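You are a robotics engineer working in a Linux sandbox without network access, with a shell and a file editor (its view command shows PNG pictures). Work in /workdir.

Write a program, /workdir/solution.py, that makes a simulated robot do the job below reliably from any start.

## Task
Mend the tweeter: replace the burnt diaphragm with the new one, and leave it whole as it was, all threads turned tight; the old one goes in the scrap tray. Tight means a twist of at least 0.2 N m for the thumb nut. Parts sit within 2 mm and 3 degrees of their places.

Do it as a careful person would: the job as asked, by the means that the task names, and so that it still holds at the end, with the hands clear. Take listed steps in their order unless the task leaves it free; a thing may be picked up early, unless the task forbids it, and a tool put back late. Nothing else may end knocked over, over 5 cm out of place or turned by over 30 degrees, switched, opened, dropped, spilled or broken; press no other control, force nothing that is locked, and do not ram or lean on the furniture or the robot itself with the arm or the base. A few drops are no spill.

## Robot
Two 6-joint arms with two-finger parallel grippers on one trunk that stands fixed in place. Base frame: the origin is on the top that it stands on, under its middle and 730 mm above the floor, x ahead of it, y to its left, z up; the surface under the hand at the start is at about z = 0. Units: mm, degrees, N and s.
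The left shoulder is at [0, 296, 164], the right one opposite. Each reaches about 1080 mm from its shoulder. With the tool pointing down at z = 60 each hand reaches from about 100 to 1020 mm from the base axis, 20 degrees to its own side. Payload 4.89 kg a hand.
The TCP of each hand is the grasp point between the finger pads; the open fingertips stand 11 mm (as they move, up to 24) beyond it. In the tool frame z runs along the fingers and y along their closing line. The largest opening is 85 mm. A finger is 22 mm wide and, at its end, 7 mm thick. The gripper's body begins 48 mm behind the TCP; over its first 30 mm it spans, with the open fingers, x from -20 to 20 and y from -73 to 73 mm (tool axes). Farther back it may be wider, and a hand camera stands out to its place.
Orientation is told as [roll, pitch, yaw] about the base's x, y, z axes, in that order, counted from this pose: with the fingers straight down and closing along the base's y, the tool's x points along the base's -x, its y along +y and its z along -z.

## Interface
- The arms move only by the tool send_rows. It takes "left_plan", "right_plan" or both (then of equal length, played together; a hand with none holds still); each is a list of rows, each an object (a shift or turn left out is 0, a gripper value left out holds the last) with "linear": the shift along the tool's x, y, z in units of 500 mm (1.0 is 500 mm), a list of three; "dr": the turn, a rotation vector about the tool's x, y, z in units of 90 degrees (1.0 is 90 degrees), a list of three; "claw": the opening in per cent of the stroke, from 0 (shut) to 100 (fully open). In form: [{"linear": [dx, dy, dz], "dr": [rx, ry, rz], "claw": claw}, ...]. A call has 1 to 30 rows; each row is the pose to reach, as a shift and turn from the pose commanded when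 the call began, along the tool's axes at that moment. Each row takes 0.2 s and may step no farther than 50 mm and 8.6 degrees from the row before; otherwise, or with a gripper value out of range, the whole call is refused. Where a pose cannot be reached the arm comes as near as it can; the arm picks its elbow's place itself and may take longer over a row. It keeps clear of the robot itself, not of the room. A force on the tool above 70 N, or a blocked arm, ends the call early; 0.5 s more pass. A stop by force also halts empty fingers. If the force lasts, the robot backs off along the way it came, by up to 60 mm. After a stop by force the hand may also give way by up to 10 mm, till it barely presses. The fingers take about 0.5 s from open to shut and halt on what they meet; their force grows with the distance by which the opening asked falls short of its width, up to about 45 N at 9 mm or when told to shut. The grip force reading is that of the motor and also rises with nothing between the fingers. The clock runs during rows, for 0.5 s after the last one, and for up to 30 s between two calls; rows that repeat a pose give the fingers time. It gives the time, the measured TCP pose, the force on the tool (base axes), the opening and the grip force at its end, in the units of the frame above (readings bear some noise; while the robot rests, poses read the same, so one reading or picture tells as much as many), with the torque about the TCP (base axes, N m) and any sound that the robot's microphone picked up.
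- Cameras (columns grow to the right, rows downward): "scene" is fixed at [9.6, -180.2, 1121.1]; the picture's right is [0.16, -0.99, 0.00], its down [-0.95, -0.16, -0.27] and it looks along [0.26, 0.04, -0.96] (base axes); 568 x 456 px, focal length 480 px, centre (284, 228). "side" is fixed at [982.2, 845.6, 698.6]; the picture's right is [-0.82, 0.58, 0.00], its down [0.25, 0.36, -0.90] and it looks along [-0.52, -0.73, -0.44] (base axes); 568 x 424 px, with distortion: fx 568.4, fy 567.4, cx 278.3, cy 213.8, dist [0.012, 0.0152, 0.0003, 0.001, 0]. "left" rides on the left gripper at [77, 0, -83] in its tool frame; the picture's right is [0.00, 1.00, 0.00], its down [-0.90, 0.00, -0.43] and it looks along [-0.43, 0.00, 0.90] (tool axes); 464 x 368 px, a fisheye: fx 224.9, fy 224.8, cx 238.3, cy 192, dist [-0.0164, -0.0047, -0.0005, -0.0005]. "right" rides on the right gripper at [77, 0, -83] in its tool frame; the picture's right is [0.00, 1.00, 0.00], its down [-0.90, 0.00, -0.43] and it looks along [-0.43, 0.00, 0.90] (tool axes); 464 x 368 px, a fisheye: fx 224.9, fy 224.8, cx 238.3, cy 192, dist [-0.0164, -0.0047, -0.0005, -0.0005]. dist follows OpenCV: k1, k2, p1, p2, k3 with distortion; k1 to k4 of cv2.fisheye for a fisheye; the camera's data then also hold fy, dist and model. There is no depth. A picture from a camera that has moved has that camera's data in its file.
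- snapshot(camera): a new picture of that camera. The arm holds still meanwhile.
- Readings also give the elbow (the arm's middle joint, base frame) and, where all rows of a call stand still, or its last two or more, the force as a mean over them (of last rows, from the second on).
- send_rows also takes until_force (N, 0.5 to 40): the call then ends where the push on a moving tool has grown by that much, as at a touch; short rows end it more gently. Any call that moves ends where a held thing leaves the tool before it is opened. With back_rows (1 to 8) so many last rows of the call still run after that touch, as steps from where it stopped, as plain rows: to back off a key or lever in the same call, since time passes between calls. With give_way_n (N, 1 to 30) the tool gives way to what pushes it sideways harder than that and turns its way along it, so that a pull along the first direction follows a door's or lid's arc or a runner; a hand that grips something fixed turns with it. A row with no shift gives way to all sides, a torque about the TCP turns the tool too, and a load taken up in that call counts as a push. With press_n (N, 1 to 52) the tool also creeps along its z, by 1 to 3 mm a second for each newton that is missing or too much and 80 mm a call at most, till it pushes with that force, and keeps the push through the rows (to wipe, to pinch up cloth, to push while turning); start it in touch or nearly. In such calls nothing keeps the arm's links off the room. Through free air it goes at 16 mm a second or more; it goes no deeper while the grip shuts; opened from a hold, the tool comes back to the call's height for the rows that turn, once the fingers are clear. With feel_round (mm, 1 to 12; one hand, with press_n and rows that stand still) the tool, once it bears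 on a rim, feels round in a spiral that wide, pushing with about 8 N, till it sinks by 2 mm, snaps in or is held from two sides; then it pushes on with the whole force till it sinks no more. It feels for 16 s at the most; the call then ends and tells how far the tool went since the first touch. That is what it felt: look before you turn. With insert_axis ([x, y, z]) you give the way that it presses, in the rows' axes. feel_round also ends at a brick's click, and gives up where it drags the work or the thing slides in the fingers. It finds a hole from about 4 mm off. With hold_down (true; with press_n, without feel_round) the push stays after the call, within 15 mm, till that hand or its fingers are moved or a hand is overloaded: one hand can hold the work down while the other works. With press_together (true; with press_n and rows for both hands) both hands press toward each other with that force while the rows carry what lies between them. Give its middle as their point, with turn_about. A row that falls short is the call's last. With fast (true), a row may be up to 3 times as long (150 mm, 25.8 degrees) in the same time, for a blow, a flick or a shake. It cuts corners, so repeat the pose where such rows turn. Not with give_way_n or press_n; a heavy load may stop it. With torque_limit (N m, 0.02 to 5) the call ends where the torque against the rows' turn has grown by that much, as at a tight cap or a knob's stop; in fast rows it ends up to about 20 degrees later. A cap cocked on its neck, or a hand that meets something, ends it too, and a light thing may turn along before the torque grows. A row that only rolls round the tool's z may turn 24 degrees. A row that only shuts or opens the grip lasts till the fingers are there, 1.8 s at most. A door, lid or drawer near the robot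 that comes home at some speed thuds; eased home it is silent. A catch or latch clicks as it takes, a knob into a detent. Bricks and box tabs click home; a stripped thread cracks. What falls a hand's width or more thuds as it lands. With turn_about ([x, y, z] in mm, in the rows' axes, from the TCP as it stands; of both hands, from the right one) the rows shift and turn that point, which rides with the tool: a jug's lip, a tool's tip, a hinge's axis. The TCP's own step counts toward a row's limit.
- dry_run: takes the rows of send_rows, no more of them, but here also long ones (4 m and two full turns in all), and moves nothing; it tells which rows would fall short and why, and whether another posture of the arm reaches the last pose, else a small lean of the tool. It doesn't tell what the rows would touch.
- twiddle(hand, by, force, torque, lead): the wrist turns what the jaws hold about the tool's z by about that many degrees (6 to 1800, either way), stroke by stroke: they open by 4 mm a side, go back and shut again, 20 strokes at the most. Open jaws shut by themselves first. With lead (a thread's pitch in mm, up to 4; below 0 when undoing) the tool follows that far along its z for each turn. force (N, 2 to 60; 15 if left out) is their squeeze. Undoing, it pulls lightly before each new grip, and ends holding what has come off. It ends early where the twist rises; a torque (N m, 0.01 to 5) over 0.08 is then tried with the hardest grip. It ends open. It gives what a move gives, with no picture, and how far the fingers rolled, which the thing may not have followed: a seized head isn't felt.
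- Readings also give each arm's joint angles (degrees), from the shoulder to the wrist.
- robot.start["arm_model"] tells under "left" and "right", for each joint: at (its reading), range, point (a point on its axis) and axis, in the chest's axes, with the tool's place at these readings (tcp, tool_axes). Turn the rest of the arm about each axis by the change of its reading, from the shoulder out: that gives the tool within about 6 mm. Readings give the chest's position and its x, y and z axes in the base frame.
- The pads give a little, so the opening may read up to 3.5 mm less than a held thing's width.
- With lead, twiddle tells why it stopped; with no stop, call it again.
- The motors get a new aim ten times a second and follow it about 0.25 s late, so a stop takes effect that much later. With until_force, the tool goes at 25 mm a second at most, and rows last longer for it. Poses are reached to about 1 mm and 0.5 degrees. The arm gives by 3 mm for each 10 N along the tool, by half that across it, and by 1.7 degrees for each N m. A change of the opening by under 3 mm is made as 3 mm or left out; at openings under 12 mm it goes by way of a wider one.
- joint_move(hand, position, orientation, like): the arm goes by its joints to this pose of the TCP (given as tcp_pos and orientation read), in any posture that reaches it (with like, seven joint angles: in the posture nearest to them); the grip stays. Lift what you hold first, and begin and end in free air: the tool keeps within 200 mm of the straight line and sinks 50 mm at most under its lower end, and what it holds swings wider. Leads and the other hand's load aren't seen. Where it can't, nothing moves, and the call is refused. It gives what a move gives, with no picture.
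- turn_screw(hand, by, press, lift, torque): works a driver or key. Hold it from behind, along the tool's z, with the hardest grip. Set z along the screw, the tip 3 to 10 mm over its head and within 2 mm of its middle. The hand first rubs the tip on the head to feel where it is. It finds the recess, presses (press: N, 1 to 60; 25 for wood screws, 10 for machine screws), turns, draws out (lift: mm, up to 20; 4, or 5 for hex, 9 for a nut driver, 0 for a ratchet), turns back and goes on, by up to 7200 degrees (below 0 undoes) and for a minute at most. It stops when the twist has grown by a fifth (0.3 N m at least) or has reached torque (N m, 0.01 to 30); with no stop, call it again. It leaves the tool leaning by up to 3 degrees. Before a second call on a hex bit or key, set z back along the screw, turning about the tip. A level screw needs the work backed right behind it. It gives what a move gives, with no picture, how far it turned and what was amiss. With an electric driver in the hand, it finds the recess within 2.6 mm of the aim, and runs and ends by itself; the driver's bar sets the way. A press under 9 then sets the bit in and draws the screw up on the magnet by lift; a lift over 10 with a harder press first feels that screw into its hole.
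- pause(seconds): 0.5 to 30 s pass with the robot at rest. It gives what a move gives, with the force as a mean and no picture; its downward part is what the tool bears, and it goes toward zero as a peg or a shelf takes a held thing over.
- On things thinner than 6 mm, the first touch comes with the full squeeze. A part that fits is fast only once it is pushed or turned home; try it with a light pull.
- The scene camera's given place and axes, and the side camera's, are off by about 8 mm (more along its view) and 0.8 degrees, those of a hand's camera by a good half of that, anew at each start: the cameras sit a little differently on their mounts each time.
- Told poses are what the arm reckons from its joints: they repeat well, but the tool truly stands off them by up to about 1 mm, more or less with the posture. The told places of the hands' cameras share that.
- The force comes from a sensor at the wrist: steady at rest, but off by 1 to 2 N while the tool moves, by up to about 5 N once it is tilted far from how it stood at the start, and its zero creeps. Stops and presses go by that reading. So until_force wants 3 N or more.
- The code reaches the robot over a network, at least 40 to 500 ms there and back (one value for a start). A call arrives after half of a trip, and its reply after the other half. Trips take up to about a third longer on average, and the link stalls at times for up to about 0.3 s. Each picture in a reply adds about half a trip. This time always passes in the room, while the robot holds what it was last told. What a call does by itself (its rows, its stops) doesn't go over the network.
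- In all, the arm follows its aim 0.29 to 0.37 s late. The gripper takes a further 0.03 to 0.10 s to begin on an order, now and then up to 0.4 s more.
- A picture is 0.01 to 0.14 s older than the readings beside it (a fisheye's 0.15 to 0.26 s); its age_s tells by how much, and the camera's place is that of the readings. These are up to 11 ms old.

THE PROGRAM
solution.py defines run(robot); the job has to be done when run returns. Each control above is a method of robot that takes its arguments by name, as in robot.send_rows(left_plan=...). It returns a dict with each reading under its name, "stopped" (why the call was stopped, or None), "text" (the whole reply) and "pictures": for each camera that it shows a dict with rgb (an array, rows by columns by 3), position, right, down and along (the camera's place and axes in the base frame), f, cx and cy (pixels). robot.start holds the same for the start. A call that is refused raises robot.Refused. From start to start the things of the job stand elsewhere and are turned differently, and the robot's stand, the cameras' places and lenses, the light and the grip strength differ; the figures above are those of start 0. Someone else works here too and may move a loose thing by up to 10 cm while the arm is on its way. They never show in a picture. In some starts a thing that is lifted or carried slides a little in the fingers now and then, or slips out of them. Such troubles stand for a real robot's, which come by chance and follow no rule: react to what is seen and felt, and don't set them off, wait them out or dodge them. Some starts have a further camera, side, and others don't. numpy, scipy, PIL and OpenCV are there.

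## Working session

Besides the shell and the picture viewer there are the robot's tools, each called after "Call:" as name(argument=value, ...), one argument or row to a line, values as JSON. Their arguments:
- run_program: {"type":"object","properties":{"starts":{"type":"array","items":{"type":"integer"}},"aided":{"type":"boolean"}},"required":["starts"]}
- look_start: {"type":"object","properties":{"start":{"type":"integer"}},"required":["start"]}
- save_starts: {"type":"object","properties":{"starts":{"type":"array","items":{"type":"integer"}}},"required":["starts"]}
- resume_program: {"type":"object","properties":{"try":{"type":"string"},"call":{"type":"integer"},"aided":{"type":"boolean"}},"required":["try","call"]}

Start 0 reads:
time: 0.0
left_tcp_pos: [560.1, 31.2, 329.7]
left_orientation: [0.0, 0.0, 0.0]
left_ft_force: [-0.4, -0.1, -0.1]
left_wrist_torque: [0.0, -0.06, 0.0]
left_grip_width: 85.1
left_finger_force: 0.0
left_joint angles: [25.6, 17.4, 0.0, 72.3, 89.7, 90.0, 25.6]
left_elbow: [171.0, 359.0, 570.0]
right_tcp_pos: [565.5, -491.8, 324.4]
right_orientation: [0.0, 0.0, 0.0]
right_ft_force: [-0.2, -0.1, 0.0]
right_wrist_torque: [0.03, -0.02, 0.0]
right_grip_width: 85.1
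right_finger_force: 0.1
right_joint angles: [-23.3, 0.2, 0.0, 93.1, 93.3, 90.0, -23.3]
right_elbow: [63.8, -413.9, 588.9]
chest position: [0.1, -0.1, 164.0]
chest axes: [[1.0, -0.0002, 0.0], [0.0002, 1.0, 0.0], [0.0, 0.0, 1.0]]
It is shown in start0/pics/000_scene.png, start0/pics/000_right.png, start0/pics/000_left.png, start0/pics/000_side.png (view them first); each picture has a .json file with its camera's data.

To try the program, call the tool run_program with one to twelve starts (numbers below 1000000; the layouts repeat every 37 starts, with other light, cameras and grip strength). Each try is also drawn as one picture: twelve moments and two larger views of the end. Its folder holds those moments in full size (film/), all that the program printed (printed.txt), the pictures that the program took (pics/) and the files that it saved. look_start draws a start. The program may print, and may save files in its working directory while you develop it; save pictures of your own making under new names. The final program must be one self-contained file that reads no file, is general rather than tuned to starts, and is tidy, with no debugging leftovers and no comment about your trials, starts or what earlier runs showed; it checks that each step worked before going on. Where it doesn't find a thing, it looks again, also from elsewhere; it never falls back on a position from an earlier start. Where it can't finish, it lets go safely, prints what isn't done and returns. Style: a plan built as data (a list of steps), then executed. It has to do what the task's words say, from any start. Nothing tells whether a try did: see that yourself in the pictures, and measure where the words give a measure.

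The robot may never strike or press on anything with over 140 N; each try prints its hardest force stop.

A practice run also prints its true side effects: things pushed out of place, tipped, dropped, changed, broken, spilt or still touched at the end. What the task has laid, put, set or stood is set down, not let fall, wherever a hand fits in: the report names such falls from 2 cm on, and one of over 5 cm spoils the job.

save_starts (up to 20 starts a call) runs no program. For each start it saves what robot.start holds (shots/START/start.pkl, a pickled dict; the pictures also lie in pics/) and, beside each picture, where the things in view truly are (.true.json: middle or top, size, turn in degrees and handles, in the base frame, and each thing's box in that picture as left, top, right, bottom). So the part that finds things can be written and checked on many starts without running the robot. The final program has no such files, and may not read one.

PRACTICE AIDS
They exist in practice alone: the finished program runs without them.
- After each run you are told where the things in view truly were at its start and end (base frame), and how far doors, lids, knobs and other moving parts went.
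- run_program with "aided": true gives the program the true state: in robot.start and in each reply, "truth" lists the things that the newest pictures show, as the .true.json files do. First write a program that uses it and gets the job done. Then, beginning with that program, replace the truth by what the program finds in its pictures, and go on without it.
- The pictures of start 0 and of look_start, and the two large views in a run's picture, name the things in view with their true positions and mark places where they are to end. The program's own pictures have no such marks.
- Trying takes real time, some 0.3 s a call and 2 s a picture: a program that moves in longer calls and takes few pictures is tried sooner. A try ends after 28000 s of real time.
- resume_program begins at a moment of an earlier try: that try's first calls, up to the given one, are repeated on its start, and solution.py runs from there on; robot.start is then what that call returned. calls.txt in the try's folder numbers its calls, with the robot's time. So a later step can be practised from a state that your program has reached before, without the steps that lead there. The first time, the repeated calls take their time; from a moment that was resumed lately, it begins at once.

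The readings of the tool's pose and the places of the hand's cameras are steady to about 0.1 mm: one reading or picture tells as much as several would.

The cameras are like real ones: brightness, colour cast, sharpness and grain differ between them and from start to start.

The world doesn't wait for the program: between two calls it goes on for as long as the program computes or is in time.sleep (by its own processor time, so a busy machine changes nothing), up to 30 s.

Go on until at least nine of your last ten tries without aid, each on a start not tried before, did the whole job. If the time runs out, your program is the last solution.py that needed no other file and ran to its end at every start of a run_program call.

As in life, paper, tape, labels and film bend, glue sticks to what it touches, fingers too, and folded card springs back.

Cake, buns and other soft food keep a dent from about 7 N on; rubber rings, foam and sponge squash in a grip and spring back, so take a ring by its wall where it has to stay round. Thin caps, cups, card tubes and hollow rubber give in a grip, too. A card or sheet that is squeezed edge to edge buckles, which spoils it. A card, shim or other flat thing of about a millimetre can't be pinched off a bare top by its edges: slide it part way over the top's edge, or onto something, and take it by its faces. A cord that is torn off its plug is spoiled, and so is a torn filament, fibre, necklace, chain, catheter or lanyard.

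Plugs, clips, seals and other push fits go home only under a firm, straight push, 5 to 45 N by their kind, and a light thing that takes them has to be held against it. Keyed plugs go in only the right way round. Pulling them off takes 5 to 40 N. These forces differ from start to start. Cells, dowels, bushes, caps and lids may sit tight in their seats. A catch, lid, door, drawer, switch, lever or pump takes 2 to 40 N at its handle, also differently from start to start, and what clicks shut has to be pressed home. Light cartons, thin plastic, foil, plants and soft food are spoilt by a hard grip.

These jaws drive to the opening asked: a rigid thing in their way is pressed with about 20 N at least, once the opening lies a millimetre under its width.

```bash
cd /workdir; ls -laR . | head -50; cat start0/pics/*.json; nproc; free -g; python3 -c "import cv2, numpy, scipy; print(cv2.__version__, numpy.__version__, scipy.__version__)"
```

```text
.:
total 16
drwxr-xr-x  4 agent agent 4096 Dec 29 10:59 .
drwxr-xr-x 22 root  root  4096 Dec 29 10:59 ..
drwxr-xr-x  2 agent agent 4096 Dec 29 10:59 pics
drwxr-xr-x  3 agent agent 4096 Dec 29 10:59 start0

./pics:
total 8
drwxr-xr-x 2 agent agent 4096 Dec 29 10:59 .
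drwxr-xr-x 4 agent agent 4096 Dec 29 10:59 ..

./start0:
total 12
drwxr-xr-x 3 agent agent 4096 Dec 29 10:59 .
drwxr-xr-x 4 agent agent 4096 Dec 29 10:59 ..
drwxr-xr-x 2 agent agent 4096 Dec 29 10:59 pics

./start0/pics:
total 1324
drwxr-xr-x 2 agent agent   4096 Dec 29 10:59 .
drwxr-xr-x 3 agent agent   4096 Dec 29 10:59 ..
-rw-r--r-- 1 agent agent    268 Jan  1  1970 000_left.json
-rw-r--r-- 1 agent agent 284329 Jan  1  1970 000_left.png
-rw-r--r-- 1 agent agent    267 Jan  1  1970 000_right.json
-rw-r--r-- 1 agent agent 254872 Jan  1  1970 000_right.png
-rw-r--r-- 1 agent agent    194 Jan  1  1970 000_scene.json
-rw-r--r-- 1 agent agent 426397 Jan  1  1970 000_scene.png
-rw-r--r-- 1 agent agent    270 Jan  1  1970 000_side.json
-rw-r--r-- 1 agent agent 354211 Jan  1  1970 000_side.png
{"position": [485.0, 31.6, 413.5], "right": [-0.001, 1.0, 0.0007], "down": [0.9031, 0.0006, 0.4297], "along": [0.4297, 0.001, -0.9031], "f": 224.9, "cx": 238.3, "cy": 192.0, "fy": 224.8, "dist": [-0.0164, -0.0047, -0.0005, -0.0005], "model": "fisheye", "age_s": 0.231}{"position": [489.1, -492.1, 407.1], "right": [-0.0008, 1.0, 0.0019], "down": [0.9031, 0.0, 0.4294], "along": [0.4294, 0.002, -0.9031], "f": 224.9, "cx": 238.3, "cy": 192.0, "fy": 224.8, "dist": [-0.0164, -0.0047, -0.0005, -0.0005], "model": "fisheye", "age_s": 0.17}{"position": [9.6, -180.2, 1121.1], "right": [0.1612, -0.9869, 0.0], "down": [-0.9515, -0.1554, -0.2656], "along": [0.2621, 0.0428, -0.9641], "f": 480.1, "cx": 284.0, "cy": 228.0, "age_s": 0.04}{"position": [982.2, 845.6, 698.6], "right": [-0.8171, 0.5765, 0.0], "down": [0.2527, 0.3581, -0.8988], "along": [-0.5182, -0.7344, -0.4383], "f": 568.4, "cx": 278.3, "cy": 213.8, "fy": 567.4, "dist": [0.012, 0.0152, 0.0003, 0.001, 0], "model": "radial", "age_s": 0.051}2
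               total        used        free      shared  buff/cache   available
Mem:               3           0           3           0           0           3
Swap:              0           0           0
4.12.0 2.3.5 1.16.1
```

View /workdir/start0/pics/000_scene.png

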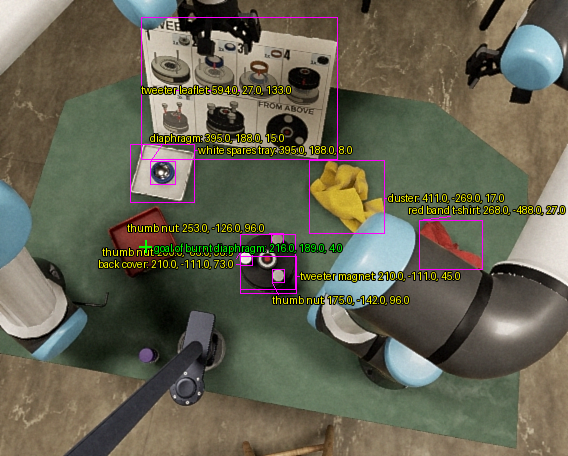

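View /workdir/start0/pics/000_right.png

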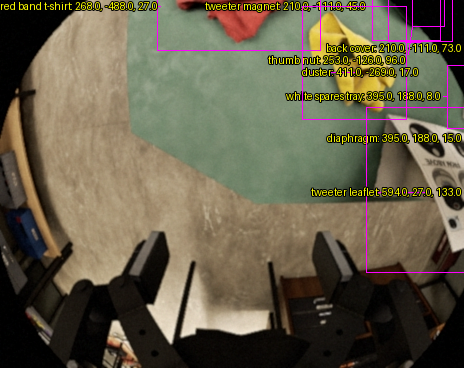

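View /workdir/start0/pics/000_left.png

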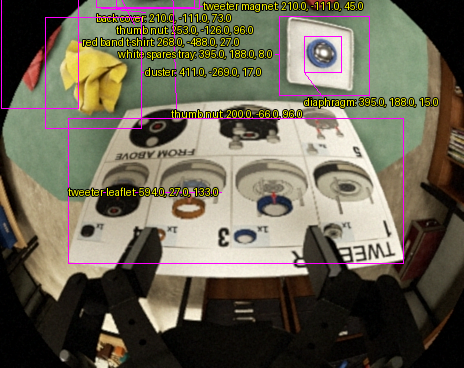

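View /workdir/start0/pics/000_side.png

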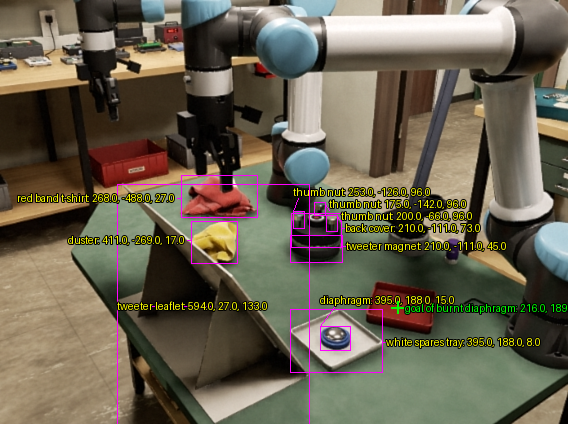

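Call:
save_starts(
  starts=[0,1,2,3,4,5,6,7,8,9,10,11,12,13,14,15,16,17,18,19],
)

```text
shots/0: start.pkl, pics/000_scene.true.json, pics/000_right.true.json, pics/000_left.true.json, pics/000_side.true.json
shots/1: start.pkl, pics/000_scene.true.json, pics/000_right.true.json, pics/000_left.true.json, pics/000_side.true.json
shots/2: start.pkl, pics/000_scene.true.json, pics/000_right.true.json, pics/000_left.true.json, pics/000_side.true.json
shots/3: start.pkl, pics/000_scene.true.json, pics/000_right.true.json, pics/000_left.true.json, pics/000_side.true.json
shots/4: start.pkl, pics/000_scene.true.json, pics/000_right.true.json, pics/000_left.true.json, pics/000_side.true.json
shots/5: start.pkl, pics/000_scene.true.json, pics/000_right.true.json, pics/000_left.true.json, pics/000_side.true.json
shots/6: start.pkl, pics/000_scene.true.json, pics/000_right.true.json, pics/000_left.true.json, pics/000_side.true.json
shots/7: start.pkl, pics/000_scene.true.json, pics/000_right.true.json, pics/000_left.true.json, pics/000_side.true.json
shots/8: start.pkl, pics/000_scene.true.json, pics/000_right.true.json, pics/000_left.true.json, pics/000_side.true.json
shots/9: start.pkl, pics/000_scene.true.json, pics/000_right.true.json, pics/000_left.true.json, pics/000_side.true.json
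shots/10: start.pkl, pics/000_scene.true.json, pics/000_right.true.json, pics/000_left.true.json, pics/000_side.true.json
shots/11: start.pkl, pics/000_scene.true.json, pics/000_right.true.json, pics/000_left.true.json, pics/000_side.true.json
shots/12: start.pkl, pics/000_scene.true.json, pics/000_right.true.json, pics/000_left.true.json, pics/000_side.true.json
shots/13: start.pkl, pics/000_scene.true.json, pics/000_right.true.json, pics/000_left.true.json, pics/000_side.true.json
shots/14: start.pkl, pics/000_scene.true.json, pics/000_right.true.json, pics/000_left.true.json, pics/000_side.true.json
shots/15: start.pkl, pics/000_scene.true.json, pics/000_right.true.json, pics/000_left.true.json, pics/000_side.true.json
shots/16: start.pkl, pics/000_scene.true.json, pics/000_right.true.json, pics/000_left.true.json, pics/000_side.true.json
shots/17: start.pkl, pics/000_scene.true.json, pics/000_right.true.json, pics/000_left.true.json, pics/000_side.true.json
shots/18: start.pkl, pics/000_scene.true.json, pics/000_right.true.json, pics/000_left.true.json, pics/000_side.true.json
shots/19: start.pkl, pics/000_scene.true.json, pics/000_right.true.json, pics/000_left.true.json, pics/000_side.true.json
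```

Call:
save_starts(
  starts=[20,21,22,23,24,25,26,27,28,29,30,31,32,33,34,35,36],
)

```text
shots/20: start.pkl, pics/000_scene.true.json, pics/000_right.true.json, pics/000_left.true.json, pics/000_side.true.json
shots/21: start.pkl, pics/000_scene.true.json, pics/000_right.true.json, pics/000_left.true.json, pics/000_side.true.json
shots/22: start.pkl, pics/000_scene.true.json, pics/000_right.true.json, pics/000_left.true.json, pics/000_side.true.json
shots/23: start.pkl, pics/000_scene.true.json, pics/000_right.true.json, pics/000_left.true.json, pics/000_side.true.json
shots/24: start.pkl, pics/000_scene.true.json, pics/000_right.true.json, pics/000_left.true.json, pics/000_side.true.json
shots/25: start.pkl, pics/000_scene.true.json, pics/000_right.true.json, pics/000_left.true.json, pics/000_side.true.json
shots/26: start.pkl, pics/000_scene.true.json, pics/000_right.true.json, pics/000_left.true.json, pics/000_side.true.json
shots/27: start.pkl, pics/000_scene.true.json, pics/000_right.true.json, pics/000_left.true.json, pics/000_side.true.json
shots/28: start.pkl, pics/000_scene.true.json, pics/000_right.true.json, pics/000_left.true.json, pics/000_side.true.json
shots/29: start.pkl, pics/000_scene.true.json, pics/000_right.true.json, pics/000_left.true.json, pics/000_side.true.json
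shots/30: start.pkl, pics/000_scene.true.json, pics/000_right.true.json, pics/000_left.true.json, pics/000_side.true.json
shots/31: start.pkl, pics/000_scene.true.json, pics/000_right.true.json, pics/000_left.true.json, pics/000_side.true.json
shots/32: start.pkl, pics/000_scene.true.json, pics/000_right.true.json, pics/000_left.true.json, pics/000_side.true.json
shots/33: start.pkl, pics/000_scene.true.json, pics/000_right.true.json, pics/000_left.true.json, pics/000_side.true.json
shots/34: start.pkl, pics/000_scene.true.json, pics/000_right.true.json, pics/000_left.true.json, pics/000_side.true.json
shots/35: start.pkl, pics/000_scene.true.json, pics/000_right.true.json, pics/000_left.true.json, pics/000_side.true.json
shots/36: start.pkl, pics/000_scene.true.json, pics/000_right.true.json, pics/000_left.true.json, pics/000_side.true.json
```

```bash
cd /workdir; ls shots/0 shots/0/pics; cat shots/0/pics/000_scene.true.json; echo; cat shots/0/pics/000_side.true.json; echo; python3 -c "
import pickle
d=pickle.load(open('shots/0/start.pkl','rb'))
for k,v in d.items():
    if k=='pictures':
        for c,p in v.items(): print(c,{a:(b.shape if a=='rgb' else b) for a,b in p.items()})
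    else: print(k,repr(v))
"
```

```text
shots/0:
pics
start.pkl

shots/0/pics:
000_left.json
000_left.png
000_left.true.json
000_right.json
000_right.png
000_right.true.json
000_scene.json
000_scene.png
000_scene.true.json
000_side.json
000_side.png
000_side.true.json
{"time_s": 0.0, "things": [{"name": "tweeter magnet", "centre": [210.0, -111.0, 45.0], "size": [127.0, 127.0, 89.0], "yaw": -108.0, "tilt": 0, "foot_top_z": [0.0, 89.0], "box": [240, 256, 296, 293]}, {"name": "diaphragm", "centre": [395.0, 188.0, 15.0], "size": [58.0, 58.0, 23.0], "yaw": -91.0, "tilt": 0, "foot_top_z": [4.0, 27.0], "box": [150, 161, 175, 184]}, {"name": "back cover", "centre": [210.0, -111.0, 73.0], "size": [120.0, 120.0, 49.0], "yaw": -108.0, "tilt": 0, "foot_top_z": [48.0, 97.0], "box": [240, 234, 295, 289]}, {"name": "thumb nut", "centre": [253.0, -126.0, 96.0], "size": [26.0, 26.0, 34.0], "yaw": -108.0, "tilt": 0, "foot_top_z": [79.0, 113.0], "box": [271, 233, 283, 246]}, {"name": "thumb nut", "centre": [200.0, -66.0, 96.0], "size": [26.0, 26.0, 34.0], "yaw": -108.0, "tilt": 0, "foot_top_z": [79.0, 113.0], "box": [240, 252, 252, 265]}, {"name": "thumb nut", "centre": [175.0, -142.0, 96.0], "size": [26.0, 26.0, 34.0], "yaw": -108.0, "tilt": 0, "foot_top_z": [79.0, 113.0], "box": [272, 269, 284, 282]}, {"name": "scrap", "top": [216.0, 189.0, 4.0], "size": [124.0, 124.0], "yaw": -53.0}, {"name": "tweeter leaflet", "centre": [594.0, 27.0, 133.0], "size": [420.0, 193.0, 265.0], "yaw": -89.0, "tilt": 0, "foot_top_z": [0.0, 265.0], "box": [141, 17, 337, 159]}, {"name": "white spares tray", "centre": [395.0, 188.0, 8.0], "size": [130.0, 130.0, 16.0], "yaw": -91.0, "tilt": 0, "foot_top_z": [0.0, 16.0], "box": [130, 144, 194, 202]}, {"name": "duster", "centre": [411.0, -269.0, 17.0], "corners":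 [[500.0, -216.0, 1.0], [415.0, -176.0, 12.0], [310.0, -325.0, 10.0], [393.0, -364.0, 2.0]], "top_z": 51.0, "own_corners": [[500.0, -216.0, 1.0], [453.0, -267.0, 1.0], [425.0, -354.0, 2.0], [423.0, -280.0, 47.0]], "lies_open": 0.3, "box": [309, 160, 384, 233]}, {"name": "red band t-shirt", "centre": [268.0, -488.0, 27.0], "corners": [[392.0, -495.0, 2.0], [252.0, -375.0, 4.0], [197.0, -579.0, 2.0], [283.0, -605.0, 11.0]], "top_z": 81.0, "own_corners": [[188.0, -450.0, 2.0], [296.0, -590.0, 2.0], [317.0, -529.0, 25.0], [260.0, -394.0, 1.0]], "lies_open": 0.21, "neck": [347.0, -509.0, 2.0], "box": [419, 220, 482, 269]}]}
{"time_s": 0.0, "things": [{"name": "tweeter magnet", "centre": [210.0, -111.0, 45.0], "size": [127.0, 127.0, 89.0], "yaw": -108.0, "tilt": 0, "foot_top_z": [0.0, 89.0], "box": [290, 235, 342, 262]}, {"name": "diaphragm", "centre": [395.0, 188.0, 15.0], "size": [58.0, 58.0, 23.0], "yaw": -91.0, "tilt": 0, "foot_top_z": [4.0, 27.0], "box": [320, 326, 350, 350]}, {"name": "back cover", "centre": [210.0, -111.0, 73.0], "size": [120.0, 120.0, 49.0], "yaw": -108.0, "tilt": 0, "foot_top_z": [48.0, 97.0], "box": [291, 213, 341, 247]}, {"name": "thumb nut", "centre": [253.0, -126.0, 96.0], "size": [26.0, 26.0, 34.0], "yaw": -108.0, "tilt": 0, "foot_top_z": [79.0, 113.0], "box": [293, 211, 304, 228]}, {"name": "thumb nut", "centre": [200.0, -66.0, 96.0], "size": [26.0, 26.0, 34.0], "yaw": -108.0, "tilt": 0, "foot_top_z": [79.0, 113.0], "box": [326, 215, 337, 231]}, {"name": "thumb nut", "centre": [175.0, -142.0, 96.0], "size": [26.0, 26.0, 34.0], "yaw": -108.0, "tilt": 0, "foot_top_z": [79.0, 113.0], "box": [314, 202, 325, 215]}, {"name": "scrap", "top": [216.0, 189.0, 4.0], "size": [124.0, 124.0], "yaw": -53.0}, {"name": "tweeter leaflet", "centre": [594.0, 27.0,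 133.0], "size": [420.0, 193.0, 265.0], "yaw": -89.0, "tilt": 0, "foot_top_z": [0.0, 265.0], "box": [117, 184, 309, 424]}, {"name": "white spares tray", "centre": [395.0, 188.0, 8.0], "size": [130.0, 130.0, 16.0], "yaw": -91.0, "tilt": 0, "foot_top_z": [0.0, 16.0], "box": [290, 309, 382, 372]}, {"name": "duster", "centre": [411.0, -269.0, 17.0], "corners": [[500.0, -216.0, 1.0], [415.0, -176.0, 12.0], [310.0, -325.0, 10.0], [393.0, -364.0, 2.0]], "top_z": 51.0, "own_corners": [[500.0, -216.0, 1.0], [453.0, -267.0, 1.0], [425.0, -354.0, 2.0], [423.0, -280.0, 47.0]], "lies_open": 0.3, "box": [191, 221, 237, 263]}, {"name": "red band t-shirt", "centre": [268.0, -488.0, 27.0], "corners": [[392.0, -495.0, 2.0], [252.0, -375.0, 4.0], [197.0, -579.0, 2.0], [283.0, -605.0, 11.0]], "top_z": 81.0, "own_corners": [[188.0, -450.0, 2.0], [296.0, -590.0, 2.0], [317.0, -529.0, 25.0], [260.0, -394.0, 1.0]], "lies_open": 0.21, "neck": [347.0, -509.0, 2.0], "box": [181, 175, 257, 217]}]}
stopped None
text 'time: 0.0\nleft_tcp_pos: [560.1, 31.2, 329.7]\nleft_orientation: [0.0, 0.0, 0.0]\nleft_ft_force: [-0.4, -0.1, -0.1]\nleft_wrist_torque: [0.0, -0.06, 0.0]\nleft_grip_width: 85.1\nleft_finger_force: 0.0\nleft_joint angles: [25.6, 17.4, 0.0, 72.3, 89.7, 90.0, 25.6]\nleft_elbow: [171.0, 359.0, 570.0]\nright_tcp_pos: [565.5, -491.8, 324.4]\nright_orientation: [0.0, 0.0, 0.0]\nright_ft_force: [-0.2, -0.1, 0.0]\nright_wrist_torque: [0.03, -0.02, 0.0]\nright_grip_width: 85.1\nright_finger_force: 0.1\nright_joint angles: [-23.3, 0.2, 0.0, 93.1, 93.3, 90.0, -23.3]\nright_elbow: [63.8, -413.9, 588.9]\nchest position: [0.1, -0.1, 164.0]\nchest axes: [[1.0, -0.0002, 0.0], [0.0002, 1.0, 0.0], [0.0, 0.0, 1.0]]'
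time 0.0
left_tcp_pos [560.1, 31.2, 329.7]
left_orientation [0.0, 0.0, 0.0]
left_ft_force [-0.4, -0.1, -0.1]
left_wrist_torque [0.0, -0.06, 0.0]
left_grip_width 85.1
left_finger_force 0.0
left_joint angles [25.6, 17.4, 0.0, 72.3, 89.7, 90.0, 25.6]
left_elbow [171.0, 359.0, 570.0]
right_tcp_pos [565.5, -491.8, 324.4]
right_orientation [0.0, 0.0, 0.0]
right_ft_force [-0.2, -0.1, 0.0]
right_wrist_torque [0.03, -0.02, 0.0]
right_grip_width 85.1
right_finger_force 0.1
right_joint angles [-23.3, 0.2, 0.0, 93.1, 93.3, 90.0, -23.3]
right_elbow [63.8, -413.9, 588.9]
chest position [0.1, -0.1, 164.0]
chest axes [[1.0, -0.0002, 0.0], [0.0002, 1.0, 0.0], [0.0, 0.0, 1.0]]
scene {'position': array([   9.6, -180.2, 1121.1]), 'right': array([ 0.1612, -0.9869,  0.    ]), 'down': array([-0.9515, -0.1554, -0.2656]), 'along': array([ 0.2621,  0.0428, -0.9641]), 'f': 480.1, 'cx': 284.0, 'cy': 228.0, 'age_s': 0.04, 'rgb': (456, 568, 3)}
right {'position': array([ 489.1, -492.1,  407.1]), 'right': array([-8.0e-04,  1.0e+00,  1.9e-03]), 'down': array([0.9031, 0.    , 0.4294]), 'along': array([ 0.4294,  0.002 , -0.9031]), 'f': 224.9, 'cx': 238.3, 'cy': 192.0, 'fy': 224.8, 'dist': array([-0.0164, -0.0047, -0.0005, -0.0005]), 'model': 'fisheye', 'age_s': 0.17, 'rgb': (368, 464, 3)}
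left {'position': array([485. ,  31.6, 413.5]), 'right': array([-1.e-03,  1.e+00,  7.e-04]), 'down': array([9.031e-01, 6.000e-04, 4.297e-01]), 'along': array([ 0.4297,  0.001 , -0.9031]), 'f': 224.9, 'cx': 238.3, 'cy': 192.0, 'fy': 224.8, 'dist': array([-0.0164, -0.0047, -0.0005, -0.0005]), 'model': 'fisheye', 'age_s': 0.231, 'rgb': (368, 464, 3)}
side {'position': array([982.2, 845.6, 698.6]), 'right': array([-0.8171,  0.5765,  0.    ]), 'down': array([ 0.2527,  0.3581, -0.8988]), 'along': array([-0.5182, -0.7344, -0.4383]), 'f': 568.4, 'cx': 278.3, 'cy': 213.8, 'fy': 567.4, 'dist': array([0.012 , 0.0152, 0.0003, 0.001 , 0.    ]), 'model': 'radial', 'age_s': 0.051, 'rgb': (424, 568, 3)}
arm_model {'left': {'at': [25.64, 17.38, 0.01, 72.3, 89.69, 89.98, 25.65], 'range': [[-170.0, 170.0], [-95.0, 112.0], [0.0, 0.0], [2.0, 164.0], [-66.0, 273.0], [-170.0, 170.0], [-175.0, 175.0]], 'point': [[60.0, 420.0, 0.0], [0.3, 295.6, 0.0], [0.3, 295.6, 0.0], [171.4, 358.8, 405.6], [524.8, 189.2, 407.9], [469.9, 74.7, 407.9], [560.0, 31.3, 307.9]], 'axis': [[0.0, 0.0, -1.0], [0.4327, 0.9015, 0.0], [0.0, 0.0, 0.0], [0.4327, 0.9015, 0.0], [-0.4327, -0.9015, 0.0], [0.9016, -0.4327, 0.0003], [-0.0001, 0.0005, 1.0]], 'slides': [False, False, False, False, False, False, False], 'tcp': [560.0, 31.3, 165.8], 'tool_axes': [[-1.0, -0.0002, -0.0001], [-0.0002, 1.0, -0.0005], [0.0001, -0.0005, -1.0]]}, 'right': {'at': [-23.28, 0.19, 0.0, 93.11, 93.28, 89.96, -23.3], 'range': [[-170.0, 170.0], [-95.0, 112.0], [0.0, 0.0], [2.0, 164.0], [-66.0, 273.0], [-170.0, 170.0], [-175.0, 175.0]], 'point': [[60.0, -420.0, 0.0], [114.5, -293.2, 0.0], [114.5, -293.2, 0.0], [64.0, -414.1, 425.0], [423.5, -568.8, 402.5], [473.7, -452.1, 402.5], [565.6, -491.6, 302.5]], 'axis': [[0.0, 0.0, 1.0], [0.3953, 0.9186, 0.0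], [0.0, 0.0, 0.0], [0.3953, 0.9186, 0.0], [-0.3953, -0.9186, 0.0], [-0.9186, 0.3953, 0.0003], [0.0, 0.0007, -1.0]], 'slides': [False, False, False, False, False, False, False], 'tcp': [565.6, -491.5, 160.5], 'tool_axes': [[-1.0, -0.0003, 0.0], [-0.0003, 1.0, 0.0007], [0.0, 0.0007, -1.0]]}}
```

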